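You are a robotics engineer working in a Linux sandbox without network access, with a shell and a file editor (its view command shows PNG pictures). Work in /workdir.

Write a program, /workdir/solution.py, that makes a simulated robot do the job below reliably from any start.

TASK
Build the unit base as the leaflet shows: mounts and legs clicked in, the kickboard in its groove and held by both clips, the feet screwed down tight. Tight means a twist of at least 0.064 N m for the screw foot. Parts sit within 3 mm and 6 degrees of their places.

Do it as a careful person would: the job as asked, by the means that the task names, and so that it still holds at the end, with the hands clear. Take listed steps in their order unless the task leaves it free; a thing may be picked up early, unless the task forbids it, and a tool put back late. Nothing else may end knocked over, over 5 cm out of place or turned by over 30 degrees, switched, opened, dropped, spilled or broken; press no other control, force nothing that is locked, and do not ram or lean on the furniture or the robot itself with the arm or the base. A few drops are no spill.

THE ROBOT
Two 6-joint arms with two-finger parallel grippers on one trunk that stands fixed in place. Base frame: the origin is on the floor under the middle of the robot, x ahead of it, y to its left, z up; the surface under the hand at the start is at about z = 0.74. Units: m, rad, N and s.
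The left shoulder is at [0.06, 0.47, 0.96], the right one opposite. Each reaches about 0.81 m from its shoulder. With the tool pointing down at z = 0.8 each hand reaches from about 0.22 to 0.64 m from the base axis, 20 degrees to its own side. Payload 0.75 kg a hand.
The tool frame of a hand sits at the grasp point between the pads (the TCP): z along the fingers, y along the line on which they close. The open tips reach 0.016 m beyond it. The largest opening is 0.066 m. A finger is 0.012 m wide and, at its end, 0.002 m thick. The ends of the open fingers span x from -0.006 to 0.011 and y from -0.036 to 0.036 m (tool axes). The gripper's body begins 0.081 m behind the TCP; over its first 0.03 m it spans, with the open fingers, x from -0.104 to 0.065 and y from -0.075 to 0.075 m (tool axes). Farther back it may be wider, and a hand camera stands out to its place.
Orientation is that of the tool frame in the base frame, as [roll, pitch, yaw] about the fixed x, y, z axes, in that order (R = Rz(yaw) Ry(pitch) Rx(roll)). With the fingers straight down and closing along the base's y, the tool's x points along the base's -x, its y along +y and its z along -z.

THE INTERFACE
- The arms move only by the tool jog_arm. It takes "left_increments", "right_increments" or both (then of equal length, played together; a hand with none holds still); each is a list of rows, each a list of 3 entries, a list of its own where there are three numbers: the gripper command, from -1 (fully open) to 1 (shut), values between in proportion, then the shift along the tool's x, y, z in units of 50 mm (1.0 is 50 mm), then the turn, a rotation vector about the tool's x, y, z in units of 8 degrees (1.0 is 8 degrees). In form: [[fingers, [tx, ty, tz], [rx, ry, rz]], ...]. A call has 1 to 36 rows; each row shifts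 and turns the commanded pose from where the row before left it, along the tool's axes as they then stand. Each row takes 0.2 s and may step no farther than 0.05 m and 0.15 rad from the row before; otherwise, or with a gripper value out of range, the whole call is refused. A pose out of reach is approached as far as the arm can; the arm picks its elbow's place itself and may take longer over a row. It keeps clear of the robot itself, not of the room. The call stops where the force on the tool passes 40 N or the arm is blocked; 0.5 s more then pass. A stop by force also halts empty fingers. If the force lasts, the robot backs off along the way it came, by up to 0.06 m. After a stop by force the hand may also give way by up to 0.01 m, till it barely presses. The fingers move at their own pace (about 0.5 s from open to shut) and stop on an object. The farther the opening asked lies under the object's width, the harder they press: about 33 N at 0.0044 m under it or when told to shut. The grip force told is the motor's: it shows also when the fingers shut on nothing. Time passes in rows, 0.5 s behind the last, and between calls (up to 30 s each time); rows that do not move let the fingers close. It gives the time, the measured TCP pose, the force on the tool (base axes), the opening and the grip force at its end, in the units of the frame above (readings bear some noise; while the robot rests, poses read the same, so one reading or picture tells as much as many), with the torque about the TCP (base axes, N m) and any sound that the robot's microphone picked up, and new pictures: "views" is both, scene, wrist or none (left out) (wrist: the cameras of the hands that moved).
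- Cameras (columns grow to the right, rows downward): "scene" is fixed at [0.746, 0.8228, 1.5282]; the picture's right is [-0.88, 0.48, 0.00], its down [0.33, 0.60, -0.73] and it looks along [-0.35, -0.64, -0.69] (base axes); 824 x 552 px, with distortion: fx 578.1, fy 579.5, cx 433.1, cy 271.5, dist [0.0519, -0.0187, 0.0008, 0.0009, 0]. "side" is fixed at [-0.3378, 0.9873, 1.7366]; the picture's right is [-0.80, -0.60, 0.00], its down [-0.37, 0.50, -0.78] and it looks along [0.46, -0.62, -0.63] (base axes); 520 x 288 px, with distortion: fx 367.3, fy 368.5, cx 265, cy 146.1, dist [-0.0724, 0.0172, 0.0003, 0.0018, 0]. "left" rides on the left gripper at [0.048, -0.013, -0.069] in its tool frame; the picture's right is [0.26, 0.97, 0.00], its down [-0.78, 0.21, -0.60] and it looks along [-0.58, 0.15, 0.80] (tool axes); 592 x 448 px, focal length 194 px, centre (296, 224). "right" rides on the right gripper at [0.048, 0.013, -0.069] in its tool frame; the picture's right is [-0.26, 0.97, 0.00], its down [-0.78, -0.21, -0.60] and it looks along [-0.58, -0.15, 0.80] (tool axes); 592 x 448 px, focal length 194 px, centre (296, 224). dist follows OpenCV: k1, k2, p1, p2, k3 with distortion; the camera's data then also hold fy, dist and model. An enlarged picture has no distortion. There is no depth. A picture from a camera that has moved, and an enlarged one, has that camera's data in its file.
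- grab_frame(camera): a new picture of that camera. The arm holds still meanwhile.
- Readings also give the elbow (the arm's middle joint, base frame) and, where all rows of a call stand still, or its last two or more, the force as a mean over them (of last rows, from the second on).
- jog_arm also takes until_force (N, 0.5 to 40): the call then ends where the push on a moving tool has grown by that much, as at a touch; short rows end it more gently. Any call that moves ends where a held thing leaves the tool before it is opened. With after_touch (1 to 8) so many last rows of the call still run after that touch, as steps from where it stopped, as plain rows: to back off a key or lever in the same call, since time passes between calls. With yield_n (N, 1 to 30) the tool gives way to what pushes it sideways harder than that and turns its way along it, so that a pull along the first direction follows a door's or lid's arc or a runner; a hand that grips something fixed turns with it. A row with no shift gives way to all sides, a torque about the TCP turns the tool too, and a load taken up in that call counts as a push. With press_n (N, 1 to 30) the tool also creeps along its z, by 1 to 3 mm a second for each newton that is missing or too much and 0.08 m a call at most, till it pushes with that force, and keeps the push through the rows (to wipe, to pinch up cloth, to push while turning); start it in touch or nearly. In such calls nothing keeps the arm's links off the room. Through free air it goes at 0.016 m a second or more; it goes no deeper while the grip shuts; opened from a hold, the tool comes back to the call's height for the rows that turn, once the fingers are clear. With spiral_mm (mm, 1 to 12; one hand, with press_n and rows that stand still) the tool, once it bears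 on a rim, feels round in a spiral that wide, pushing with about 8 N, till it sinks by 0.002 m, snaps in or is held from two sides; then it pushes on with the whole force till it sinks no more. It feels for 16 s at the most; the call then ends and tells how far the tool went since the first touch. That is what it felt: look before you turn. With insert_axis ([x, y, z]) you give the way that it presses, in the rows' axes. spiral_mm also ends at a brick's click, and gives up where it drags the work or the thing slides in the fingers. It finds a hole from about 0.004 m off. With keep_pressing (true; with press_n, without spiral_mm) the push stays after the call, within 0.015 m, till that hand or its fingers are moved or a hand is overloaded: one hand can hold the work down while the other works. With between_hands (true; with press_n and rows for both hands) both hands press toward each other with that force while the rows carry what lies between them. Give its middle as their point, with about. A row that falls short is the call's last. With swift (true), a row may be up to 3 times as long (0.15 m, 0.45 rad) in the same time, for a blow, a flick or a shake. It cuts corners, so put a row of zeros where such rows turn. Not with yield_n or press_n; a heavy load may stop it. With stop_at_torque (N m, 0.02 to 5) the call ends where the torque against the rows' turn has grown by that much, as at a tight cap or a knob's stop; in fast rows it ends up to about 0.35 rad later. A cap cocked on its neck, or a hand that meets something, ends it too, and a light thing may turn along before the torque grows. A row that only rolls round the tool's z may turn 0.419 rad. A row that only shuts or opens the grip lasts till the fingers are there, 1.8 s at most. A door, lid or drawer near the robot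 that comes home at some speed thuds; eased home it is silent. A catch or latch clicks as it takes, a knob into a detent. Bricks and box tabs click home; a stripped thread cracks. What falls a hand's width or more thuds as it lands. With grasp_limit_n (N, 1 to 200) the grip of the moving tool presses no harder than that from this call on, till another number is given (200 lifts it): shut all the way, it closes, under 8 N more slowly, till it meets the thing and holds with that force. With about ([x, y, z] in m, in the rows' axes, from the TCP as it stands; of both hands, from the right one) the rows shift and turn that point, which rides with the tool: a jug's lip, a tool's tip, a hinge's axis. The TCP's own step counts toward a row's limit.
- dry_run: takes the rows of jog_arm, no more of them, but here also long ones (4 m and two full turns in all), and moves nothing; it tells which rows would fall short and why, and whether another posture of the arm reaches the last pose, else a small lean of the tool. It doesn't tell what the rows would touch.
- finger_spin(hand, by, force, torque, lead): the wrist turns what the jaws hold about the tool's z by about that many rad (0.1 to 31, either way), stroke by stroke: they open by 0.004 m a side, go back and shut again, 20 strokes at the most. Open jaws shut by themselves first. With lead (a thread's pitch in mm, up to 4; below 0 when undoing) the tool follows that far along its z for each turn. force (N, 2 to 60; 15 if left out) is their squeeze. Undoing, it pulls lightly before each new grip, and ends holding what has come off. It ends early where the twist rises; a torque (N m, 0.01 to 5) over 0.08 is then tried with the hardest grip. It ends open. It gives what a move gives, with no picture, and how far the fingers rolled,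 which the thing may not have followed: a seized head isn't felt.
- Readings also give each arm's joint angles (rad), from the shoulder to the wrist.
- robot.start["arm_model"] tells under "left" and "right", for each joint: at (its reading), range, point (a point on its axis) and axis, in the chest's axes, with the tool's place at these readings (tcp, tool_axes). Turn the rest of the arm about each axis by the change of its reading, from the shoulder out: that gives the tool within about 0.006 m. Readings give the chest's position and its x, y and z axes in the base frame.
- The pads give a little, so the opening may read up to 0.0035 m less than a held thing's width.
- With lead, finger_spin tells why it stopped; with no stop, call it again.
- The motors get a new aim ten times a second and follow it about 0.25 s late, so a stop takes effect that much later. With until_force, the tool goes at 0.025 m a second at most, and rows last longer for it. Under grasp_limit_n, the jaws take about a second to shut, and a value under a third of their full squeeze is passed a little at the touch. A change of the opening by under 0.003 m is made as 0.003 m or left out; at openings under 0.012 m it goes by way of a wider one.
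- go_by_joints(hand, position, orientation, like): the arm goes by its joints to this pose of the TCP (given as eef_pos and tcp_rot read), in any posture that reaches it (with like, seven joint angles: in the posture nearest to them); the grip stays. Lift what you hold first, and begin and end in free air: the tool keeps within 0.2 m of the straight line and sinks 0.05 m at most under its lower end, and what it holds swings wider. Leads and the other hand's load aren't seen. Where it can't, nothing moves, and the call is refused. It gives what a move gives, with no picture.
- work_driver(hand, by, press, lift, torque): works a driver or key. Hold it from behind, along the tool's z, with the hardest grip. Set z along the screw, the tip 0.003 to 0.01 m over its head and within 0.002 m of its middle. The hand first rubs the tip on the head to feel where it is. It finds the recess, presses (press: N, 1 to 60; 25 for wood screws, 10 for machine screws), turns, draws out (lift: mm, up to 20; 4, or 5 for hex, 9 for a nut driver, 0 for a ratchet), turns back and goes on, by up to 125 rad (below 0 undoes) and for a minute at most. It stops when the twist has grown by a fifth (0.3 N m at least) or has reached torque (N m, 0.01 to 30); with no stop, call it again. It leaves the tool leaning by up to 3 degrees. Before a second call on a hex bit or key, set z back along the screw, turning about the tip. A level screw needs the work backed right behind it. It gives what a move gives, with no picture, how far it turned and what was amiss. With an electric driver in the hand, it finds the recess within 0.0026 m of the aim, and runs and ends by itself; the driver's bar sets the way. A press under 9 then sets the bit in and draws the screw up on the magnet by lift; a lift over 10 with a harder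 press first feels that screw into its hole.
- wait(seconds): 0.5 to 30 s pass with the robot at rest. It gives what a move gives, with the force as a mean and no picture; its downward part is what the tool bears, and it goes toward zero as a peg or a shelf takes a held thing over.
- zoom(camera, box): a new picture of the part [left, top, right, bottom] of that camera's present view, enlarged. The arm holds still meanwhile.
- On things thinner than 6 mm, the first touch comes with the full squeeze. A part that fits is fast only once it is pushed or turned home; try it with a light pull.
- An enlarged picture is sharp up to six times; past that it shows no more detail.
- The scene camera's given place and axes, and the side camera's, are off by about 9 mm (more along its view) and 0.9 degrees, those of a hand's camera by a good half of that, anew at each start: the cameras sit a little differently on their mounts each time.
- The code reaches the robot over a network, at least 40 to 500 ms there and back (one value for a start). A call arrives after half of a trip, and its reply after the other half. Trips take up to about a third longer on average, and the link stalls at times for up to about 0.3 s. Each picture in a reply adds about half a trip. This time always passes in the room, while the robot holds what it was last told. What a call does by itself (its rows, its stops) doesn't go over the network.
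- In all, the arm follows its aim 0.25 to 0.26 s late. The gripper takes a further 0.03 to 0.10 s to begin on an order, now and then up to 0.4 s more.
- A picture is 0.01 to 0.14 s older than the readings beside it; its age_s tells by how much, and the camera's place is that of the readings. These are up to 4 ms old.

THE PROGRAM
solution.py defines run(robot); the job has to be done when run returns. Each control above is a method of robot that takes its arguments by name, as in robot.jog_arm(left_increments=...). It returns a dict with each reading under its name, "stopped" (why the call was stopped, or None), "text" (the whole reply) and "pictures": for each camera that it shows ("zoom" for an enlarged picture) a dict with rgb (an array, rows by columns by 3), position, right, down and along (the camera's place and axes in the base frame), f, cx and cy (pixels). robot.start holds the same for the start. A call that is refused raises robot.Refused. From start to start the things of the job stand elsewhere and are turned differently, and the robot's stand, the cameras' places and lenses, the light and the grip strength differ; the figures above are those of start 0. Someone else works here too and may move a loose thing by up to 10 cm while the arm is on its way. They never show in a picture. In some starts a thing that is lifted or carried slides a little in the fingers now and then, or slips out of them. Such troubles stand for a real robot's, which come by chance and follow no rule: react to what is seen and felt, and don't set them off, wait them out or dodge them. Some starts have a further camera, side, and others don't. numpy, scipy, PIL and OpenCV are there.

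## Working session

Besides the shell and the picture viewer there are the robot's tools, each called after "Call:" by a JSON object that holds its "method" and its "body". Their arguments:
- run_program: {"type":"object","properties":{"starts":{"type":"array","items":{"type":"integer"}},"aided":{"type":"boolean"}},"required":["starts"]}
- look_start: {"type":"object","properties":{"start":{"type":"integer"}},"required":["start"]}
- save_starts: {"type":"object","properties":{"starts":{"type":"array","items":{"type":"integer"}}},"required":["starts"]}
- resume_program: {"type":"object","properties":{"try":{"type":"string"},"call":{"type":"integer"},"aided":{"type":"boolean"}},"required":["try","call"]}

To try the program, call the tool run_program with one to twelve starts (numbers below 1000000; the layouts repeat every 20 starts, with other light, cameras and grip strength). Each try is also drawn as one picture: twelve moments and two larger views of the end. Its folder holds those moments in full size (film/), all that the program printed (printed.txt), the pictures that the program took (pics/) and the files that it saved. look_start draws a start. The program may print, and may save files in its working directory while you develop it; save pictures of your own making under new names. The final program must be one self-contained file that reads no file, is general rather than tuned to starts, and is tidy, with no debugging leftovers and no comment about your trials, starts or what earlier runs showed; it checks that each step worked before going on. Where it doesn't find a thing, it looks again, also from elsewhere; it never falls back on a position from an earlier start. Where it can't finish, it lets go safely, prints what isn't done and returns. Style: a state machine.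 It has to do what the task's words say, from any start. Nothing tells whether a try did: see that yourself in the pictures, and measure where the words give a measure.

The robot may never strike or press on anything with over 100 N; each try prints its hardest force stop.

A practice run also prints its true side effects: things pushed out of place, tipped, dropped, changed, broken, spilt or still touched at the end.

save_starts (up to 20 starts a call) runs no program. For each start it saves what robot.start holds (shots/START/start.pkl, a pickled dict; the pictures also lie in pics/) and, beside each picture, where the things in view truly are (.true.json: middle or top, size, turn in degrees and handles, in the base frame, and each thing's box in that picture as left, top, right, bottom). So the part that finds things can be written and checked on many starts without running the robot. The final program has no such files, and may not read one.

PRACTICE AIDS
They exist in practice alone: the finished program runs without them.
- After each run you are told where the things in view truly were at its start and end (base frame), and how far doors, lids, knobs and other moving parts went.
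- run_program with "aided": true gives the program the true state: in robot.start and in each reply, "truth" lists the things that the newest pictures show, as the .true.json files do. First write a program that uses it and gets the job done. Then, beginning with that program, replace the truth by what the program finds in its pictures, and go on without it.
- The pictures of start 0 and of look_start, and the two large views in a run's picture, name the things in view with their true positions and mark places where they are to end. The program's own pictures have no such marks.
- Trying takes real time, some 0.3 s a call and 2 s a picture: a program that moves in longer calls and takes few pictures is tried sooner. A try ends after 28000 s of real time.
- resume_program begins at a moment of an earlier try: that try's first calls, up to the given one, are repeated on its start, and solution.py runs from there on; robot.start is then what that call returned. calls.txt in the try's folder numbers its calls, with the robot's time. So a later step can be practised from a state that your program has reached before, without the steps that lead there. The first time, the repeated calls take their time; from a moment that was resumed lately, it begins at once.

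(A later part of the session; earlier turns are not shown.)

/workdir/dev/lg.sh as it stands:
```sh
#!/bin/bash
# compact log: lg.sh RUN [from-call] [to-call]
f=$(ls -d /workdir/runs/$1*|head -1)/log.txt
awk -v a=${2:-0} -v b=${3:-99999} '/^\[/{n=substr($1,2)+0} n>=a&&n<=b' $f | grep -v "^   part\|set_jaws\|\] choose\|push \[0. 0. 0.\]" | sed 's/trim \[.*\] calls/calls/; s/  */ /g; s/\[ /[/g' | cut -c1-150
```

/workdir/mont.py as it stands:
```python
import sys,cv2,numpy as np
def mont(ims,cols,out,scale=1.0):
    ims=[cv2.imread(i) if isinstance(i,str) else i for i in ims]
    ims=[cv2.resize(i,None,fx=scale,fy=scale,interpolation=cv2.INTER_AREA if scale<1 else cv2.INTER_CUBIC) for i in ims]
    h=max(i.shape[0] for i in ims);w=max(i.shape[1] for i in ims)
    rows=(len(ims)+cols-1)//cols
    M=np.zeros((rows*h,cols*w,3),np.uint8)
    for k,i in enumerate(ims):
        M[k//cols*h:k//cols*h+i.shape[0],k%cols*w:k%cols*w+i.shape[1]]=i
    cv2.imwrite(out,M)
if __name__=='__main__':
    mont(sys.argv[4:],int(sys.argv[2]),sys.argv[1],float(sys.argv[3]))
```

```bash
cd /workdir && cat src/e_view.py
```

```text
# ---------------------------------------------------------------------------------- pictures

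FINGER = np.array([(-2, 0, 15.5), (8, 0, 15.5), (-2, 2.5, 15.5), (8, 2.5, 15.5), (-22, 0, -55),
                   (28.5, 0, -55), (-22, 36, -55), (28.5, 36, -55), (-30, 2, -72),
                   (-30, 50, -72)]) / 1000


def sample(image, pixels):
    """The image at a two-dimensional array of (column, row) places."""
    return cv2.remap(image, pixels.astype(np.float32), None, cv2.INTER_LINEAR,
                     borderMode=cv2.BORDER_REPLICATE)


def soft(x):
    """A smooth step from 0 to 1 around x = 0."""
    return 0.5 + 0.5 * np.tanh(x / 2)


class View:
    """A picture from a hand camera, with the posture in which it was taken."""

    def __init__(self, picture, arm):
        arm.pose = camera_of(picture) @ inv(arm.nominal_eye)
        self.arm, self.q, self.width = arm, arm.joints(), float(arm.read('width'))
        self.rgb = picture['rgb']
        self.f, self.centre = picture['f'], np.array([picture['cx'], picture['cy']]) - 0.5
        self.size = np.array(self.rgb.shape[1::-1])
        self.load = [place(arm.tool(), solid) for solid in arm.load]
        self.update()

    def update(self):
        """Takes over the arm's present calibration."""
        self.camera = self.arm.tool_at(self.q) @ self.arm.eye
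        self.to_camera = inv(self.camera)
        self.classes = None
        rows = cv2.GaussianBlur(np.float32(self.rgb[:len(self.rgb) // 2:8]), (7, 1), 0.8)
        self.grain = np.median(norm(np.gradient(rows, axis=1), axis=2))
        hidden = self.blank()
        for side in (1, -1):
            finger = (FINGER + [0, self.width / 2, 0]) * [1, side, 1]
            fill_hull(hidden, self.project(place(inv(self.arm.eye), finger)))
        hidden[max(int(self.centre[1] + 0.72 * self.f), 0):] = 1
        self.hidden = grown(hidden, 1 + 0.012 * self.f)

    def blank(self):
        return np.zeros(self.rgb.shape[:2], np.uint8)

    def project(self, seen):
        return self.centre + self.f * seen[..., :2] / np.maximum(seen[..., 2:], 1e-3)

    def pixels(self, points):
        return self.project(place(self.to_camera, points))

    def depth(self, points):
        return place(self.to_camera, points)[..., 2]

    def shows(self, points, hidden):
        """Which points lie in the picture and are not hidden."""
        pixels = self.pixels(points)
        inside = ((pixels > 3) & (pixels < self.size - 4)).all(-1) & (self.depth(points) > 0.02)
        cells = np.clip(np.round(pixels), 0, self.size - 1).astype(int)
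        return inside & (hidden[cells[..., 1], cells[..., 0]] == 0)

    def ahead(self, points):
        """The corners of a convex solid, once all that is not before the camera is cut off."""
        depth = self.depth(points) - 0.012
        near, far = points[depth <= 0], points[depth > 0, None]
        share = depth[depth > 0, None] / (depth[depth > 0, None] - depth[depth <= 0])
        return np.vstack([far[:, 0], (far + share[..., None] * (near - far)).reshape(-1, 3)])

    def cover(self, solids):
        """The pixels that convex solids cover."""
        image = self.blank()
        for points in map(self.ahead, solids):
            if len(points):
                fill_hull(image, self.pixels(points))
        return image

    def likeness(self, colour):
        """How much each pixel looks like a colour, from 0 to 1."""
        if self.classes is None:
            self.classes = {name: np.uint8(255 * image + 0.5)
                            for name, image in colour_classes(self).items()}
        return self.classes[colour] / np.float32(255)


def shades(view):
    return np.log(cv2.GaussianBlur(np.float32(view.rgb), (0, 0), 0.8) + 8)


def learn_colours(arm, views, floor):
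    """Notes how the table's wood and the white floor board look to an arm's camera."""
    wood, white = [], []
    for view in views:
        top = view.cover([place(floor, FLOOR_BLOCK)]) > 0
        near = view.cover([place(floor, FLOOR_BLOCK * [1.6, 1.6, 1])]) > 0
        colours = shades(view)
        white.append(colours[top & (view.hidden == 0)])
        wood.append(colours[near & ~top & (view.hidden == 0)])
    wood, white = np.concatenate(wood), np.median(np.concatenate(white), 0)
    arm.wood = np.median(wood[(wood - white) @ [1, 0, -1] > 0.25], 0)
    arm.white = white[0] - arm.wood[0]


def colour_classes(view):
    """The likeness to each colour, judged against the table's wood."""
    red, green, blue = np.moveaxis(shades(view) - view.arm.wood.astype(np.float32), -1, 0)
    warm = red - blue
    greenish = soft((0.37 * warm - (red - green) - 0.06) / 0.012) * soft((red + 1.1) / 0.1)
    dull = soft((0.25 * np.maximum(-0.9 - red, 0) - 0.2 - warm) / 0.04) * (1 - greenish)
    white = soft((red - 0.7 * float(view.arm.white) + 0.03) / 0.03)
    orange = soft((warm - 0.2) / 0.04)
    return {'black': dull * soft((-0.4 - red) / 0.08),
            'grey': dull * soft((red + 0.65) / 0.1) * (1 - white),
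            'orange': orange,
            'green': greenish,
            'pale': dull * soft((red + 0.4) / 0.1),
            'white': dull * white,
            'wood': (1 - dull - greenish) * (1 - orange)}


def own_likeness(view, colour, body, hidden):
    """The likeness to a part's colour; where the part is large, to the shades it shows here."""
    likeness = view.likeness(colour)
    inside, around = (body > 0) & (hidden == 0), (grown(body, 30) > body) & (hidden == 0)
    bare = view.likeness('wood') + view.likeness('white') * (colour != 'grey')
    if min(inside.sum(), around.sum()) < 3000 or bare[inside].mean() > 0.6:
        return likeness
    bins = shades(view) @ [[7, 20, 30], [0, 0, -30], [0, -20, 0]] + [-12, 8, 10]
    bins = np.clip(bins, 0, 31).astype(int) @ [1024, 32, 1]
    inner, outer = (ndimage.gaussian_filter(
        np.bincount(bins[region], minlength=32 ** 3).reshape(32, 32, 32) / region.sum(), 0.7
    ).ravel()[bins] for region in (inside, around))
    return np.float32((inner + 2e-4 * likeness) / (inner + outer + 2e-4))


def peak_along(offsets, slope, score):
    """For each row, the place of the best-scoring local maximum of slope, and its score."""
    peaks = np.zeros(slope.shape, bool)
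    peaks[:, 2:-2] = (slope[:, 2:-2] >= slope[:, 1:-3]) & (slope[:, 2:-2] > slope[:, 3:-1])
    score = np.where(peaks, score, 0) * np.exp(-0.5 * (offsets / (offsets[-1] - 3)) ** 2)
    rows, best = np.arange(len(slope)), np.clip(score.argmax(1), 1, len(offsets) - 2)
    before, top, after = (slope[rows, best + k] for k in (-1, 0, 1))
    between = 0.5 * (before - after) / np.minimum(before - 2 * top + after, -1e-6)
    return offsets[best] + np.clip(between, -1, 1) * (offsets[1] - offsets[0]), score[rows, best]


def across(pixels, normals, reach):
    """Offsets along the normals of edge pixels, and the pixels there."""
    offsets = np.arange(-reach - 4, reach + 4.01, 0.5 if reach < 12 else 1.0)
    return offsets, pixels[:, None] + offsets[:, None] * normals[:, None]


def slope_along(image, offsets, line):
    stride = offsets[1] - offsets[0]
    return np.gradient(cv2.GaussianBlur(sample(image, line), (7, 1), 0.6 / stride), stride, axis=1)


class FloorEdges:
    """The rim, the groove and the holes of the floor board's white upper face."""

    pivot = np.zeros(3)

    def __init__(self):
        x, y = FLOOR_HALF
        loops = [np.array([(-x, low), (x, low), (x, high), (-x, high)])
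                 for low, high in ((GROOVE[1], y), (-y, GROOVE[0]))]
        angle = -np.arange(20) * np.pi / 10
        loops += [hole + HOLE_RADIUS * np.c_[np.cos(angle), np.sin(angle)] for hole in HOLES]
        points, ways = [], []
        for loop in loops:
            for start, end in zip(loop, np.roll(loop, -1, 0)):
                count = max(int(norm(end - start) / 0.004), 1)
                points += [start + (end - start) * (k + 0.5) / count for k in range(count)]
                ways += [unit(end - start)] * count
        self.points, self.ways = (np.pad(rows, ((0, 0), (0, 1))) for rows in (points, ways))

    def outline(self, view, pose, hidden):
        shown = view.shows(place(pose, self.points), hidden)
        points = self.points[shown]
        pixels = view.pixels(place(pose, points))
        way = unit(view.pixels(place(pose, points + 1e-4 * self.ways[shown])) - pixels)
        return points, pixels, way[:, ::-1] * [-1, 1]

    @staticmethod
    def search(view, pixels, normals, reach, hidden):
        blue = np.float32(view.rgb[..., 2])
        offsets, line = across(pixels, normals, reach)
        slope = -slope_along(blue, offsets, line)
        inner, outer = (sample(blue, line + k * normals[:, None]) for k in (-2.5, 2.5))
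        white = np.percentile(inner.max(1), 70)
        fits = (inner > 0.55 * white) & (outer < 0.8 * inner) & (sample(hidden, line) == 0)
        shift, score = peak_along(offsets, slope, slope * fits)
        return shift, score > 0.03 * white, len(pixels)


class PartEdges:
    """The silhouette of a part against whatever has another colour, above some height."""

    def __init__(self, kind, above):
        self.kind, self.above, self.pivot = kind, above, np.array([0.0, 0.0, kind.holds[0][0]])
        self.likeness = {}

    def outline(self, view, pose, hidden):
        points, normals = [np.zeros((0, 3))], [np.zeros((0, 2))]
        solids = [place(pose, hull) for hull in self.kind.hulls]
        for piece in filter(len, map(view.ahead, solids)):
            depth, pixels = view.depth(piece), view.pixels(piece)
            hull = cv2.convexHull(pixels.astype(np.float32), returnPoints=False)[:, 0]
            start, end = hull, np.roll(hull, -1)
            sides = pixels[end] - pixels[start]
            run = np.r_[0, np.cumsum(norm(sides, axis=1))]
            marks = np.arange(0, run[-1], np.clip(run[-1] / 80, 2, 5))
            side = np.searchsorted(run, marks, 'right') - 1
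            share = (marks - run[side]) / np.diff(run)[side]
            start, end = start[side], end[side]
            share = share * depth[start] / (share * depth[start] + (1 - share) * depth[end])
            points.append(piece[start] + share[:, None] * (piece[end] - piece[start]))
            normals.append(unit(sides[side])[:, ::-1] * [1, -1])
        points, normals = np.concatenate(points), np.concatenate(normals)
        pixels, body = view.pixels(points), view.cover(solids)
        if view not in self.likeness:
            self.likeness[view] = own_likeness(view, self.kind.colour, body, hidden)
        beyond = np.clip(np.round(pixels + 2.5 * normals), 0, view.size - 1).astype(int)
        keep = (view.shows(points, hidden) & (body[beyond[:, 1], beyond[:, 0]] == 0)
                & (points[:, 2] > self.above))
        return place(inv(pose), points[keep]), pixels[keep], normals[keep]

    def search(self, view, pixels, normals, reach, hidden):
        offsets, line = across(pixels, normals, reach)
        slope = norm(slope_along(np.float32(view.rgb), offsets, line), axis=2)
        likeness = self.likeness[view]
        inner, outer = (sample(likeness, line + k * normals[:, None]) for k in (-2.5, 2.5))
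        edges = (slope > 3.5 * view.grain) & (sample(hidden, line) == 0)
        shift, score = peak_along(offsets, slope, edges * np.sqrt(slope) * inner * (1.15 - outer))
        blends = (score <= 0.25) & (outer[:, len(offsets) // 2] > 0.5)
        return shift, score > 0.25, len(pixels) - 0.6 * blends.sum()


@dataclass
class Fit:
    pose: np.ndarray
    matched: int = 0          # edge points found where the pose puts them
    expected: float = np.inf  # edge points that should be in view
    doubt: np.ndarray = None  # covariance of the pose, in the model's axes

    @property
    def share(self):
        return self.matched / max(self.expected, 1)


def fit_edges(model, views, guess, spread, reaches, masks=None, axes=np.eye(4)):
    """Moves a model from a guess till its edges lie on those in the pictures.

    spread: how far off the guess may be, along and about the axes. reaches: how far (mm) edges
    are sought in each round. masks: the pixels to leave out, for each view. Fitted along with
    the pose are how much bright areas bloom and, of several views, a small shift of each.
    """
    pivot, turn = at(*model.pivot), np.kron(np.eye(2), (inv(axes) @ guess)[:3, :3])
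    wobble = 0.0007 if len(views) > 1 else 1e-6
    stiff = block_diag(turn.T / np.square(spread) @ turn, 1 / 0.25 ** 2,
                       np.eye(3 * len(views)) / wobble ** 2)
    nudges = pivot @ np.array([pose_of(step) for step in 1e-5 * np.eye(6)]) @ inv(pivot)
    pose, shifts = guess, np.zeros((len(views), 3))
    for reach in reaches:
        pairs, expected = [], 0
        for k, view in enumerate(views):
            seen, hidden = pose @ at(*shifts[k]), masks[k] if masks else view.hidden
            points, pixels, normals = model.outline(view, seen, hidden)
            if len(points) > 4:
                scale = 1000 * view.depth(place(seen, points)) / view.f
                shift, found, count = model.search(
                    view, pixels, normals, max(2.0, round(reach / np.median(scale))), hidden)
                targets = pixels + shift[:, None] * normals
                pairs.append((k, points[found], targets[found], normals[found], scale[found]))
                expected += count
        if sum(len(pair[1]) for pair in pairs) < 12:
            return Fit(guess, 0, expected)

        def misses(poses):
            return np.concatenate([
                ((targets - views[k].pixels(place(poses, points + shifts[k]))) * normals).sum(-1)
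                * scale for k, points, targets, normals, scale in pairs], -1)

        pixel, bloom = np.concatenate([pair[4] for pair in pairs]), 0.0
        owner = np.concatenate([np.eye(len(views))[[k] * len(points)] for k, points, *_ in pairs])
        for power in (1, 1, 2, 2):
            miss = misses(pose)
            slope = (miss - misses(pose @ nudges)) / 1e-5
            slope = np.vstack([slope, pixel, *(owner.T[:, None] * slope[:3])])
            miss = miss - bloom * pixel
            weight = (1 + (miss / np.maximum(reach / 3, 0.7 * pixel)) ** 2) ** -power
            weight *= min(1, 60 / len(miss)) / (0.12 + 0.25 * pixel + 0.03 * reach) ** 2
            strayed = np.r_[step_of(inv(guess @ pivot) @ pose @ pivot), bloom, shifts.ravel()]
            doubt = inv(slope * weight @ slope.T + stiff)
            step = doubt @ (slope * weight @ miss - stiff @ strayed)
            pose, bloom = pose @ pivot @ pose_of(step) @ inv(pivot), bloom + step[6]
            shifts += step[7:].reshape(-1, 3)
    matched = int((abs(misses(pose) - bloom * pixel) < 0.35 + 0.6 * pixel).sum())
    return Fit(pose, matched, expected, doubt[:6, :6])


FLOOR_EDGES = FloorEdges()
FLOOR_TOP = TABLE + FLOOR_THICKNESS
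FREE = [0.03] * 3 + [0.1] * 3


def levelled(floor):
    """A pose of the floor board, laid flat on the table."""
    return at(*floor[:2, 3], FLOOR_TOP) @ rz(yaw_of(floor))


def level_points(height):
    """Every other grid cell, at a height."""
    cells = GRID[::2, ::2]
    return np.dstack([cells, np.full(cells.shape[:2], height)])


def seen_from_above(view, image, height):
    """An image laid on the level plane at a height, and which cells of it the view shows."""
    points = level_points(height)
    return sample(image, view.pixels(points)), view.shows(points, view.hidden)


def fit_floor_widely(view, guesses):
    fits = [fit_edges(FLOOR_EDGES, [view], guess, FREE, (36, 24, 15, 9, 6, 4, 3))
            for guess in guesses]
    return max(fits, key=lambda fit: fit.matched)


def find_floor(view, before):
    """Looks for the floor board anywhere in a view, turned about as before where that is known."""
    blue = np.float32(view.rgb[..., 2])
    level, shown = seen_from_above(view, blue, FLOOR_TOP)
    white = np.clip((level / np.percentile(level[shown], 98) - 0.65) / 0.1, -1, 1) * shown
    cells = 2 * CELL * (np.stack(np.indices((101, 101)), -1) - 50)
    peaks = []
    for yaw in np.radians(np.arange(0, 90, 7.5)):
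        outside = abs(cells @ rz(yaw)[:2, :2]).max(-1) - FLOOR_HALF.mean()
        stamp = np.where(outside < 0, 1.0, -1.5 * (outside < 0.03))
        score = cv2.filter2D(white.astype(np.float32), -1, stamp, borderType=cv2.BORDER_CONSTANT)
        row, column = np.unravel_index(score.argmax(), score.shape)
        peaks.append((score.max(), yaw, *GRID[2 * row, 2 * column]))
    guesses = [at(x, y, FLOOR_TOP) @ rz(yaw + quarter * np.pi / 2)
               for _, yaw, x, y in sorted(peaks)[-2:] for quarter in range(4)]
    return fit_floor_widely(view, [guess for guess in guesses
                                   if before is None or guess[:3, 0] @ before[:3, 0] > 0.7])


def calibrate(arms, sightings, floor):
    """Finds each arm's errors and the floor's pose from (view, floor in camera, doubt) triples.

    Returns the floor's pose and how far (mm) each sighting lies from it.
    """
    spread = np.r_[0.05, 0.05, 0.002, 0.1,
                   np.tile(np.repeat([0.015, 0.05, 0.006, 0.005, 0.003, 0.005], 3), len(arms))]
    level = levelled(floor)
    least_doubt = np.diag(np.repeat([0.0002, 0.0005], 3) ** 2)
    weights = np.array([inv(np.linalg.cholesky(doubt + least_doubt)) for *_, doubt in sightings])

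    def adopt(x):
        for arm, errors in zip(arms, (x * spread)[4:].reshape(len(arms), -1)):
            arm.adopt(errors)
        return level @ at(*(x * spread)[:3]) @ rz(x[3] * spread[3])

    def misses(x):
        pose = adopt(x)
        return step_of(inv([view.arm.tool_at(view.q) @ view.arm.eye @ seen
                            for view, seen, _ in sightings]) @ pose)

    def weighted(x):
        miss = (weights @ misses(x)[..., None])[..., 0]
        return np.r_[np.ravel(miss / (1 + (miss ** 2).sum(1, keepdims=True) / 9) ** 0.35), x]

    x = least_squares(weighted, np.zeros(len(spread)), method='lm', ftol=1e-4).x
    return adopt(x), 1000 * norm(misses(x) * [1, 1, 1, 0.15, 0.15, 0.15], axis=1)
```

```bash
cd /workdir && bash dev/lg.sh 037_start147 690 790 | cut -c1-200; P=runs/038_start202/pics && python3 mont.py v/a.png 3 0.75 $P/1488_zoom.png $P/1493_zoom.png $P/1515_right.png $P/1528_zoom.png $P/1533_zoom.png $P/1539_zoom.png
```

```text
[694 t1394 r1125 c116] pick right leg at [380. 12. 758.] tilt 0 lean 10/9 w 0.032 -> seat[100. 90. 5.]
 fit f0700_76_pick_leg 168 0.95 d [0. -0.6 0. ] [0. -0. -0.]
 settle [-0.24 0.1 1.2 ] calls 3
 reach [0.6 -0.09 0.06] calls 1
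[707 t1418 r1142 c116] carry right leg at [380. 12. 758.] tilt 0 lean 10/9 w 0.032 -> seat[100. 90. 5.]
 fit f0712_77_carry_leg 120 0.98 d [0.1 0.5 0.7] [-0.3 0.5 -0. ]
 fit f0713_78_carry_floor 53 1.00 d [-0.1 0.3 -0.1] [0. -0. -0.]
 fit f0714_79_carry_mount 183 0.98 d [-0.3 0.3 0.1] [-0. -0.4 0. ]
[714 t1426 r1153 c116] insert 
 settle [1.12 0.78 1.39] calls 6
 height 0.4 xy [-0.1 -0.4] F [0.5 0.2 4.3]
[723 t1445 r1172 c116] press 
 push [-0. -0. -12.] p [522.09 -93.25 830.88] F [-0.1 -1.1 12.9] calls 1
 push [-0. -0. -17.] p [521.92 -93.3 830.77] F [7.2 7.1 15.8] calls 1
 * 726 ['heard: snap'] None
 push [-0. -0. -22.] p [522.22 -93.52 829.73] F [10.1 8.8 19.2] calls 1
[726 t1450 r1179 c117] release 
[730 t1456 r1184 c117] check 
 fit f0736_80_check_floor 56 1.00 d [0.2 -0.5 -0.2] [-0. 0. -0.1]
 fit f0736_81_check_leg 135 1.00 d [-0.1 0.2 -0.3] [0. -0.1 0. ]
[736 t1465 r1191 c117] drag_floor 
 fit f0742_82_drag_floor_leg 98 1.00 d [0.4 0.2 -0.1] [0. -0. 0.]
 settle [0.14 -0.29 -0.41] calls 2
 reach [0.51 -0.53 0.08] calls 1
 reach [2.45 -1.15 0. ] calls 1
 reach [2.31 -1.48 0.1 ] calls 1
 reach [3.66 -1.61 0.07] calls 1
 reach [4.01 -1.02 0.1 ] calls 3
 reach [-0.11 -0.79 0.17] calls 1
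[758 t1500 r1224 c118] find_floor 
 fit f0763_83_find_floor_floor 246 0.98 d [4. 5.2 -0.3] [0. 0.1 -2.5]
 floor [374.7 6. 758. ] -94.1
[763 t1516 r1234 c119] drag_floor 
 fit f0768_84_drag_floor_leg 99 1.00 d [-0.5 -0. -0.2] [0. 0.1 0. ]
 settle [0.01 0.47 0.31] calls 2
 reach [-0.74 -0.64 -0.16] calls 1
 reach [1.56 -1.5 -0.01] calls 1
[778 t1540 r1253 c119] find_floor 
 fit f0782_85_find_floor_floor 232 1.00 d [-1.1 0.2 -0.5] [0.1 0. 0.1]
 floor [368.5 13.6 758. ] -94.0
[782 t1545 r1257 c119] examine left kickboard at [421. 217. 744.] tilt 0 lean 0/0 w 0.016 -> seat[-0. -112. -5.]
 fit f0788_86_examine_kickboard 333 0.89 d [0.1 0.3 0.3] [0.1 0. 0.1]
[788 t1556 r1266 c120] pick left kickboard at [420. 217. 745.] tilt 0 lean 0/0 w 0.016 -> seat[0. -112. -5.]
 fit f0793_87_pick_kickboard 179 1.00 d [2. 0.1 -0.2] [-0. 0.1 0. ]
 settle [-0.15 0.91 -0.6 ] calls 3
 reach [-0.48 0.24 -0.66] calls 1
```

View /workdir/v/a.png

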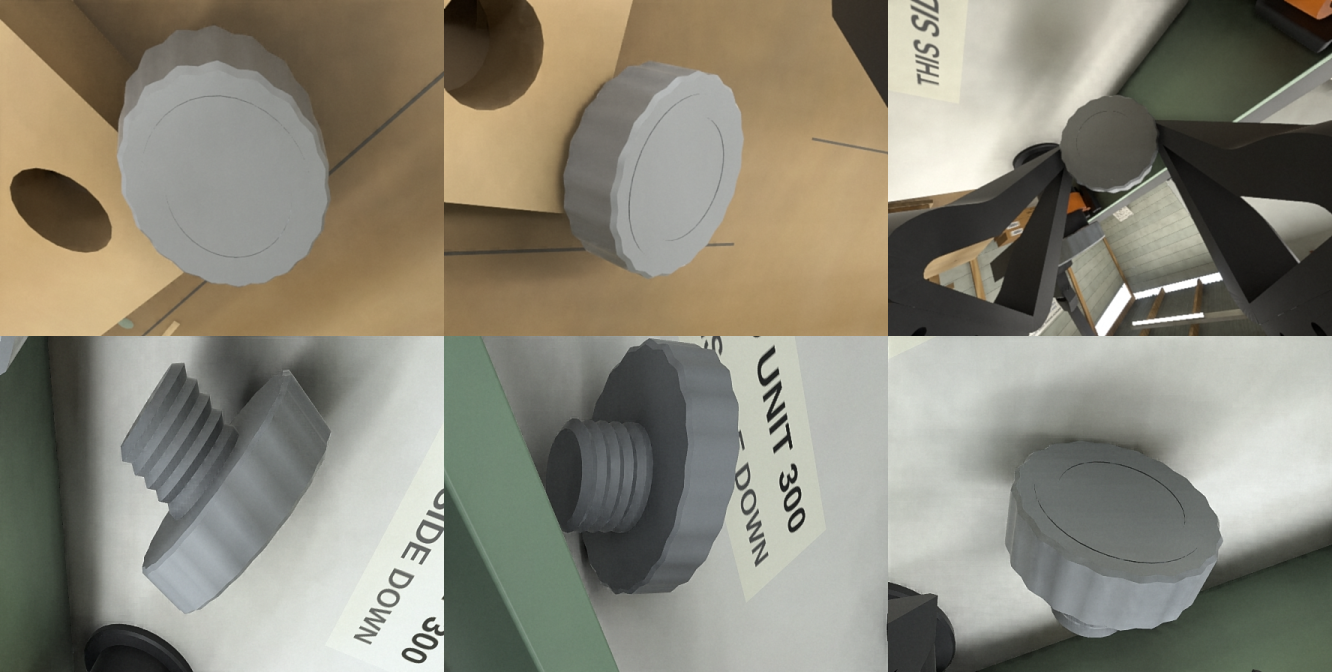

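```bash
cd /workdir && cat src/f_find.py src/c_arm.py
```

```text
# ---------------------------------------------------------------------------- finding things

VOXEL = 2 * CELL
LEVELS = TABLE + VOXEL * (np.arange(36) + 0.5)
COLOURS = ('black', 'grey', 'orange', 'green', 'pale')
AT_REST = (0.01, 0.01, 0.004, 0.004, 0.004, 0.3)


def carve(views, floor):
    """How surely each voxel over the table is filled with each colour, or is bare."""
    votes = np.zeros((len(LEVELS), *GRID[::2, ::2].shape[:2], len(COLOURS) + 1), np.float32)
    for view in views:
        board = view.likeness('white') * view.cover([place(floor, FLOOR_BLOCK)])
        image = np.dstack([view.likeness(colour) * (1 - board) for colour in COLOURS]
                          + [view.likeness('wood') + board]) * (1 - view.hidden[..., None])
        for level, height in enumerate(LEVELS):
            points = level_points(height)
            distance = norm(points - spot(view.camera), axis=-1)
            weight = view.shows(points, view.hidden) * np.minimum(0.3 / distance, 1) ** 4
            votes[level] += sample(image, view.pixels(points)) * weight[..., None]
    bare, other = votes[..., -1], votes[..., :4].sum(-1)
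    filled = {colour: votes[..., k] / (0.7 * votes[..., k] + 0.3 * np.maximum(other, votes[..., 4])
                                       + 2 * bare + 0.15) for k, colour in enumerate(COLOURS)}
    return filled | {'bare': bare / (votes.sum(-1) + 0.02)}


def fine(cells):
    """A map of voxel columns on the finer grid."""
    return cells.repeat(2, 0).repeat(2, 1)


def find_table(filled):
    """The grid cells of the table top, as far as it was seen."""
    wood = cv2.morphologyEx(np.uint8(filled['bare'][0] > 0.6), cv2.MORPH_OPEN, np.ones((9, 9)))
    return footprint(GRID[fine(wood) > 0])


def find_leaflet(filled, table):
    """Heights over the large pale thing on the table: a tent that rises from its near edge."""
    pale = (filled['pale'][0] > 0.4) & ndimage.binary_erosion(table[::2, ::2], iterations=4)
    base = fine(cv2.morphologyEx(np.uint8(pale), cv2.MORPH_OPEN, np.ones((13, 13)))) > 0
    if not base.any():
        return np.zeros(GRID_SHAPE)
    depth = CELL * np.cumsum(grown(np.uint8(footprint(GRID[base])), 4), 0, dtype=float)
    return np.minimum(TABLE + 2 * depth, 0.94)


def find_holders(views, filled, allowed):
    """The wooden blocks for mounts and feet: lighter than the table, or with mounts in them."""
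    total, count = 0.0, 1e-3
    for view in views:
        bright = shades(view)[..., 2] - view.arm.wood[2]
        seen, shown = seen_from_above(view, np.dstack([bright, view.likeness('wood')]), 0.7565)
        distance = norm(level_points(TABLE) - spot(view.camera), axis=-1)
        weight = shown * (seen[..., 1] > 0.8) * (distance < 0.45)
        total, count = total + weight * seen[..., 0], count + weight
    wood, mounts = np.float32(count > 1.5), np.float32(filled['black'][6] > 0.4)
    cells = VOXEL * (np.stack(np.indices((57, 57)), -1) - 28)
    yaws, scores = np.radians(np.arange(0, 90, 5)), []
    for yaw in yaws:
        local, sides = cells @ rz(yaw)[:2, :2], []
        for along, out in ((X, Y), (X, -Y), (Y, X), (Y, -X)):
            means = []
            for middle in (0.066, 0.086):
                strip = np.float32((abs(local @ along[:2]) < 0.07)
                                   & (abs(local @ out[:2] - middle) < 0.008))
                means.append(cv2.filter2D(np.float32(total / count * wood), -1, strip)
                             / (cv2.filter2D(wood, -1, strip) + 8))
            sides.append(np.tanh((means[0] - means[1]) / 0.3))
        holes = np.float32(norm(abs(local) - 0.043, axis=-1) < 0.018)
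        taken = cv2.filter2D(mounts, -1, holes / holes.sum())
        scores.append((np.mean(sides, 0) + np.min(sides, 0)) / 2 + 0.7 * np.maximum(taken - 0.2, 0))
    known = cv2.blur(np.maximum(wood, grown(mounts, 1)), (27, 27)) > 0.65
    best = np.max(scores, 0) * known * allowed[::2, ::2]
    peaks = np.argwhere((best > 0.42) & (best == ndimage.maximum_filter(best, 55)))
    peaks = sorted(peaks, key=lambda peak: best[tuple(peak)])[-2:]
    return [place(at(*GRID[2 * row, 2 * column], TABLE)
                  @ rz(yaws[np.argmax(scores, 0)[row, column]]), HOLDER) for row, column in peaks]


def voxels_of(points):
    """Level, row and column of the voxels that hold some points."""
    cells = np.round((points - [*GRID_LOW, LEVELS[0]]) / VOXEL).astype(int)[..., [2, 0, 1]]
    return np.clip(cells, 0, [len(LEVELS) - 1, GRID_SHAPE[0] // 2 - 1, GRID_SHAPE[1] // 2 - 1])


def probes_of(kind):
    """Points within a part, and points in a shell around it."""
    low, high = kind.corners.min(0) - 0.012, kind.corners.max(0) + 0.012
    points = np.random.default_rng(0).uniform(low, high, (4000, 3))
    planes = [ConvexHull(piece).equations for piece in kind.pieces]
    outside = np.min([(points @ plane[:, :3].T + plane[:, 3]).max(1) for plane in planes], 0)
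    return points[outside < 0][:200], points[(outside > 0.004) & (outside < 0.011)][:200]


def proposals(kind, tilt, filled, allowed):
    """(score, pose) for the ways in which a part at some tilt fits the filled voxels."""
    places = GRID[::2, ::2][allowed[::2, ::2] & (filled[2:7].max(0) > 0.4)]
    places = np.concatenate([np.c_[places, np.full(len(places), z)] for z in (0.743, FLOOR_TOP)])
    turns = 1 if kind.round and tilt % 180 == 0 else 72 if kind is KICKBOARD else 18
    inner, shell = probes_of(kind)
    for yaw in np.arange(turns) * 2 * np.pi / turns:
        pose = kind.resting(tilt, yaw)
        inside, around = (filled[tuple(voxels_of(places[:, None] + place(pose, points)).T)]
                          for points in (inner, shell))
        scores = inside.mean(0) - 0.7 * around.mean(0)
        yield from zip(scores[scores > 0.17], at(*places[scores > 0.17].T) @ pose)


def unlike(kind, poses):
    """The first few poses that differ clearly from each other; a leg also end for end."""
    chosen, axis = [], 2 if kind.round else 1
    for pose in poses[:300]:
        if all(pose[:3, axis] @ other[:3, axis] < 0.85 or abs(pose - other)[2, 3] > 0.01
               for other in chosen):
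            chosen += [pose, pose @ kind.flip] if kind is LEG else [pose]
    return chosen[:10 if kind is CLIP else 4]


def masks_for(kind, pose, views, others):
    """For each view, the pixels in which other things hide a part or look like it."""
    solids = [(solid, other.colour == kind.colour or k >= len(other.pieces))
              for other, where in others for k, solid in enumerate(solids_of(other, where))]
    masks = []
    for view in views:
        eye = spot(view.camera)
        cover = view.cover(solid for solid, alike in solids if alike
                           or norm(solid.mean(0) - eye) < norm(spot(pose, kind.middle) - eye))
        masks.append(view.hidden | grown(cover, 1 + 0.006 * view.f))
    return masks


def fit_part(kind, guess, views, others, spread, above=0.0, axes=np.eye(4)):
    return fit_edges(PartEdges(kind, above), views, guess, spread, (7, 4, 2.5, 1.5),
                     masks_for(kind, guess, views, others), axes)


def fit_resting(kind, guess, views, others, support, spread=AT_REST):
    """Fits a part that rests on something; the fit is void where the part would float."""
    under = support[footprint(place(guess, kind.corners))]
    fit = fit_part(kind, guess, views, others, spread, np.median(under) - 0.002)
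    lowest = place(fit.pose, kind.corners)[:, 2].min()
    highest = under.max() + (0.011 if kind is MOUNT else 0.0065)
    return fit if TABLE - 0.006 < lowest < highest else Fit(guess)


def merit(kind, fit):
    """Ranks fits. A foot's stem is seldom seen, so a foot is rather taken to stand on it."""
    return fit.matched * fit.share * (1.3 if kind is FOOT and tilt_of(fit.pose) < 1.2 else 1.0)


def turn_rails(pose, views):
    """The kickboard's pose, turned so that its rails lie on the side where dark is seen."""
    def darkness(pose):
        faces = place(pose, block((-108, -92, 92, 108), [15], (52, 64, 76)))
        return np.median([0] + [sample(view.likeness('black'), view.pixels(faces)[None]).mean()
                                for view in views if view.shows(faces, view.hidden).mean() > 0.4
                                and spot(inv(pose) @ view.camera)[1] > 0.04])
    return max(pose, pose @ rz(np.pi), key=darkness)


def find_parts(views, filled, allowed, support, seated, wanted):
    """The wanted loose parts. The likeliest place is checked against the edges, then the next."""
    ways = [(kind, tilt) for kind in KINDS if kind in wanted for tilt in kind.tilts]
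    options = sorted(((score, way, pose) for way in ways
                      for score, pose in proposals(*way, filled[way[0].colour], allowed)),
                     key=lambda option: -option[0])
    middles = np.array([spot(pose, way[0].middle) for _, way, pose in options]).reshape(-1, 3)
    colours = np.array([way[0].colour for _, way, _ in options])
    found, wanted = [], list(wanted)

    def near(kind, pose):
        local = place(inv(pose), middles)
        beyond = local - np.clip(local, kind.corners.min(0), kind.corners.max(0))
        return norm(beyond, axis=1) < 0.011

    def best_fit(group, least):
        middle = middles[group[:1]]
        close = sorted((view for view in views if view.shows(middle, view.hidden)[0]),
                       key=lambda view: norm(spot(view.camera) - middle))[:6]
        fits = [(way[0], fit_resting(way[0], guess, close, seated + found, support))
                for way in ways if way[0] in wanted
                for guess in unlike(way[0], [options[k][2] for k in group if options[k][1] == way])]
        return max(((kind, fit) for kind, fit in fits if fit.share > least and fit.matched > 60),
                   key=lambda pair: merit(*pair), default=(None, None))

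    for least in (0.72, 0.55):
        unexplained = np.ones(len(options), bool)
        for kind, pose in seated + found:
            unexplained &= ~near(kind, pose)
        for _ in range(len(wanted) + 8):
            unexplained &= np.isin(colours, [kind.colour for kind in wanted])
            if not unexplained.any():
                break
            _, (kind, _), pose = options[unexplained.argmax()]
            group = np.flatnonzero(unexplained & near(kind, pose) & (colours == kind.colour))
            unexplained[group] = False
            kind, fit = best_fit(group, least)
            if fit:
                found.append((kind, turn_rails(fit.pose, views) if kind is KICKBOARD else fit.pose))
                wanted.remove(kind)
                unexplained &= ~near(kind, fit.pose)
    return [Part(kind, pose) for kind, pose in found]


# -------------------------------------------------------------------------------------- arms

UPPER_ARM, BEND = np.hypot(0.3, 0.05955), np.arctan2(0.05955, 0.3)
FOREARM, HAND = 0.3, 0.1997
FULL_OPENING, JAW_ROOM = 0.066, 0.014
JOINT_LOW = np.array([-2.0, -0.9, 0.50, -2.0, 0.28, -2.9])
JOINT_HIGH = np.array([2.0, 1.19, 2.75, 2.0, 2.08, 2.9])
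STIFFNESS = np.array([100.0, 300.0, 300.0, 50.0, 100.0, 50.0])
RUN_UP = np.array([0.02, 0.035, 0.028, 0.02, 0.02, 0.02])


def camera_of(picture):
    """The pose of a picture's camera, as the joints' readings give it."""
    axes = np.transpose([picture[name] for name in ('right', 'down', 'along')])
    return pose_of(np.r_[picture['position'], Rotation.from_matrix(axes).as_rotvec()])


class Arm:
    """One soft arm. Its commands make up for sag, joint friction and the force it exerts."""

    def __init__(self, robot, side):
        self.robot, self.side = robot, side
        self.sign = 1 if side == 'left' else -1
        self.shoulder = np.array([0.06, 0.47 * self.sign, 0.96])
        self.reply = robot.start
        self.pose = self._read_pose()
        self.offsets, self.stand = np.zeros(6), np.eye(4)
        self.eye = self.nominal_eye = inv(self.pose) @ camera_of(robot.start['pictures'][side])
        self.wood, self.white = np.zeros(3), 0.0
        self.sag = np.array([0.0, -0.015, -0.007, 0.0, 0.0, 0.0])
        self.slack = np.array([0.005, 0.012, 0.007, 0.003, 0.003, 0.004])
        self.bearing, self.trim = np.zeros(6), np.zeros(6)
        self.force = np.zeros(3)
        self.opening = FULL_OPENING
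        self.load, self.sight = [], None
        self.sounds = []
        self.command, self.goal, self.anchored = self.pose, self.joints(), False

    # Kinematics

    def adopt(self, errors):
        """Takes on errors of the joint readings, of the camera's mount and of the arm's stand."""
        self.offsets, self.eye = errors[:6], self.nominal_eye @ pose_of(errors[6:12])
        self.stand = at(*self.shoulder) @ pose_of(errors[12:]) @ at(*-self.shoulder)

    def elbow(self, q):
        return (at(*self.shoulder) @ rz(q[..., 0]) @ ry(q[..., 1] + BEND) @ at(z=UPPER_ARM)
                @ ry(q[..., 2] - BEND - np.pi / 2))

    def forward(self, q):
        return (self.elbow(q) @ at(FOREARM) @ rx(q[..., 3]) @ ry(q[..., 4]) @ rx(q[..., 5])
                @ at(HAND) @ ry(np.pi / 2))

    def jacobian(self, q):
        tool = self.forward(q)
        steps = [step_of(inv(tool) @ moved) for moved in self.forward(q + 1e-5 * np.eye(6))]
        return np.kron(np.eye(2), tool[:3, :3]) @ np.transpose(steps) / 1e-5

    def tool_at(self, q):
        """Where the tool truly is when the joints read q."""
        return self.stand @ self.forward(q + self.offsets)

    def joints_for(self, tool):
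        """The joint readings that bring the tool to a pose, or to each of many."""
        tool = inv(self.stand) @ tool
        wrist = tool[..., :3, 3] - HAND * tool[..., :3, 2] - self.shoulder
        out, up = norm(wrist[..., :2], axis=-1), wrist[..., 2]
        span = np.hypot(out, up)
        cosine = (UPPER_ARM ** 2 + span ** 2 - FOREARM ** 2) / (2 * UPPER_ARM * span)
        raised = np.arctan2(out, up) - np.arccos(np.clip(cosine, -1, 1))
        pitch = np.arctan2(UPPER_ARM * np.cos(raised) - up, out - UPPER_ARM * np.sin(raised))
        heading = np.arctan2(wrist[..., 1], wrist[..., 0])
        rest = ry(-pitch) @ rz(-heading) @ tool @ ry(-np.pi / 2)
        return np.stack([heading, raised - BEND, pitch + np.pi / 2 - raised + BEND,
                         np.arctan2(rest[..., 1, 0], -rest[..., 2, 0]),
                         np.arccos(np.clip(rest[..., 0, 0], -1, 1)),
                         np.arctan2(rest[..., 0, 1], rest[..., 0, 2])], -1) - self.offsets

    @staticmethod
    def strain(q):
        """A cost for postures near full stretch or a straight wrist; infinite out of range."""
        cost = (6 * np.maximum(0.9 - q[..., 2], 0) ** 2 + 6 * np.maximum(0.6 - q[..., 4], 0) ** 2
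                + 0.1 * q[..., 3] ** 2 + 0.02 * q[..., 5] ** 2)
        return np.where(((q >= JOINT_LOW) & (q <= JOINT_HIGH)).all(-1), cost, np.inf)

    def facing(self, point, lean=0.0, sway=0.0, roll=0.0):
        """A tool pose at a point: fingers down, then leaning outward, sideways, and rolled."""
        heading = np.arctan2(*(point - self.shoulder)[1::-1])
        return at(*point) @ rz(heading) @ ry(np.pi - lean) @ rx(sway) @ rz(roll)

    # Readings

    def read(self, name):
        return np.array(self.reply[f'{self.side}_{name}'])

    def _read_pose(self):
        turn = Rotation.from_euler('xyz', self.read('tcp_rot')).as_rotvec()
        return pose_of(np.r_[self.read('eef_pos'), turn])

    def joints(self):
        """The joint readings, refined by the finer reading of the tool's pose."""
        q = np.delete(self.read('joint angles'), 2)
        q[[0, 3, 5]] *= -self.sign
        tool = self.forward(q)
        miss = np.kron(np.eye(2), tool[:3, :3]) @ step_of(inv(tool) @ self.pose)
        weight = np.diag([1, 1, 1, 0.3, 0.3, 0.3])
        slope = weight @ self.jacobian(q)
        return q + np.linalg.solve(slope.T @ slope + 0.01 * np.eye(6), slope.T @ weight @ miss)

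    def tool(self):
        return self.tool_at(self.joints())

    def holds(self, width):
        return abs(self.read('width') + 0.001 - width) < 0.0035

    def twist(self):
        """The torque against a roll of the tool, with that of the joint's own friction."""
        return -self.pose[:3, 2] @ self.read('wrist_torque')

    def has_heard(self, sound):
        return any(sound in line for line in self.sounds)

    # Commands

    def _take(self, reply):
        self.reply = reply
        self.pose = self._read_pose()
        self.sounds += [line for line in reply['text'].splitlines() if line.startswith('heard')]
        if reply['stopped']:
            self.command, self.goal = self.pose, self.joints()
            self.force, self.trim, self.anchored = np.zeros(3), np.zeros(6), False
            raise Trouble(f'{self.side} arm: {reply["stopped"]}')

    def _play(self, commands, **options):
        """Sends joint commands, one row each, or more where the step is long."""
        grip, rows = 1 - 2 * self.opening / FULL_OPENING, []
        for target in self.forward(np.array(commands)):
            for pose in straight(self.command, target, 0.029):
                step = step_of(inv(self.command) @ pose)
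                rows.append([grip, (step[:3] / 0.05).tolist(), (np.degrees(step[3:]) / 8).tolist()])
                self.command = pose
        for first in range(0, len(rows), 36):
            self._take(self.robot.jog_arm(**{f'{self.side}_increments': rows[first:first + 36]},
                                          **options))

    def _torque(self, q, force):
        slope = self.jacobian(q + self.offsets)
        lever = self.tool_at(q)[:3, :3] @ PAD
        return slope.T @ np.r_[force, np.cross(lever, force)]

    def _aim(self, q):
        """The command under which the joints come to rest at q."""
        give = self._torque(q, self.force) / STIFFNESS if self.force.any() else 0.0
        stretch = max(1.0, (norm((spot(self.forward(q)) - self.shoulder)[:2]) / 0.4) ** 2)
        sag = self.sag * [1, stretch, 1, 1, 1, 1]
        return q + sag + self.trim + self.slack * self.bearing + give

    def anchor(self):
        """Makes the commanded pose known again; the hand has to be in free air."""
        if not self.anchored:
            self.goal, self.bearing = self.joints(), np.zeros(6)
            self.command = self.forward(self._aim(self.goal))
            turn = Rotation.from_matrix(self.command[:3, :3]).as_euler('xyz')
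            try:
                self._take(self.robot.go_by_joints(
                    hand=self.side, position=spot(self.command).tolist(), orientation=turn.tolist(),
                    like=self.read('joint angles').tolist()))
                self.anchored = True
            except self.robot.Refused:
                self.command = self.pose

    def follow(self, path):
        """Moves along joint positions, taking up the slack of each joint that turns back."""
        commands = []
        for q in path:
            before = self.bearing
            self.bearing = np.clip(before + (q - self.goal) / 0.001, -1, 1)
            if abs(self.bearing - before).max() > 0.9:
                commands.append(self._aim(self.goal) - 0.15 * self.slack * self.bearing)
            commands.append(self._aim(q))
            self.goal = q
        self._play(commands)

    def within_range(self, path):
        if ((path < JOINT_LOW - 0.13) | (path > JOINT_HIGH + 0.1)).any():
            raise Trouble(f'{self.side} arm: out of reach')
        return path

    def miss(self, tool, point=PAD):
        """How far a point that rides with the tool is from where a tool pose would put it."""
        return spot(tool, point) - spot(self.tool(), point)

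    def slide(self, tool, stride=0.005):
        """Moves the tool straight to a pose."""
        way = straight(self.tool_at(self.goal), tool, stride)
        self.follow(self.within_range(self.joints_for(way)))

    def reach(self, tool, least, most):
        """Slides to a pose and corrects a lag within limits; tells how far off the tool stays."""
        self.slide(tool)
        for _ in range(2):
            if not least < norm(self.miss(tool)) < most:
                break
            lag = self.goal - self.joints()
            self.bearing = np.clip(self.bearing + np.clip(lag / 0.003, -1, 1), -1, 1)
            self.trim = self.trim + 0.6 * lag
            self.rest()
        return norm(self.miss(tool))

    def settle(self, tool, point, tolerance):
        """Comes down to a pose with a run-up in each joint, till a point is right.

        The first go ends a little higher, for the sag at this place is not known yet.
        """
        self.goal, below = self.within_range(self.joints_for(at(z=[0, -0.008]) @ tool))
        self.bearing = np.where(below >= self.goal, 1.0, -1.0)
        run_up = self.bearing * RUN_UP + below - self.goal

        def come_down():
            self._play([self._aim(self.goal) - k * run_up for k in (1.2, 1, 0.5, 0.25, 0.1, 0)])

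        if not self.trim.any():
            goal, self.goal = self.goal, 2 * self.goal - below
            come_down()
            self.goal, self.trim = goal, np.clip(0.9 * (self.goal - self.joints()), -0.02, 0.02)
        for gain in (0.7, 0.6, 0.5, 0.4, 0.0):
            come_down()
            miss = norm(self.miss(tool, point) * [1, 1, 0.3])
            if not tolerance < miss < 0.02:
                break
            self.trim = self.trim + gain * (self.goal - self.joints())
        if miss > 0.004:
            self.anchored = False
            raise Trouble(f'{self.side} arm: does not come to its aim')

    def push(self, force):
        """Exerts a force from where the tool now is; a force of zero lets it relax."""
        self.goal, self.force = self.joints(), np.array(force, float)
        self.bearing = np.tanh(self._torque(self.goal, self.force) / STIFFNESS / 0.002)
        self._play([self._aim(self.goal)] * 3)

    def rest(self):
        self._play([self._aim(self.goal)])

    def set_jaws(self, opening, limit=200):
        self.opening = opening
        self._play([self._aim(self.goal)], grasp_limit_n=limit)
        self.rest()

    def let_go(self):
        """Unloads the arm, so that it does not spring away, and opens the jaws."""
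        self.push(np.zeros(3))
        self.set_jaws(min(self.read('width') + JAW_ROOM + 0.004, FULL_OPENING))

    def roll(self, angle):
        """Turns the last joint alone, to an angle."""
        self.follow(np.linspace(self.goal, np.r_[self.goal[:5], angle], 40)[1:]
                    if abs(angle - self.goal[5]) > 0.5 else [np.r_[self.goal[:5], angle]])

    def measure_play(self):
        """Swings all joints a little to find their sag and the slack that friction leaves."""
        way, lags = np.array([1, 1, -1, 1, 1, 1]), []
        for start, end in ((0, 0.04), (0.04, 0)) * 3:
            commands = [self.goal + self.sag + k * way for k in np.linspace(start, end, 6)[1:]]
            self._play(commands)
            lags.append(commands[-1] - self.joints())
        forth, back = np.mean(lags[2::2], 0), np.mean(lags[1::2], 0)
        self.slack = np.clip((forth - back) / 2 * way, 0.002, 0.02)
        self.sag, self.bearing = (forth + back) / 2, -way
```

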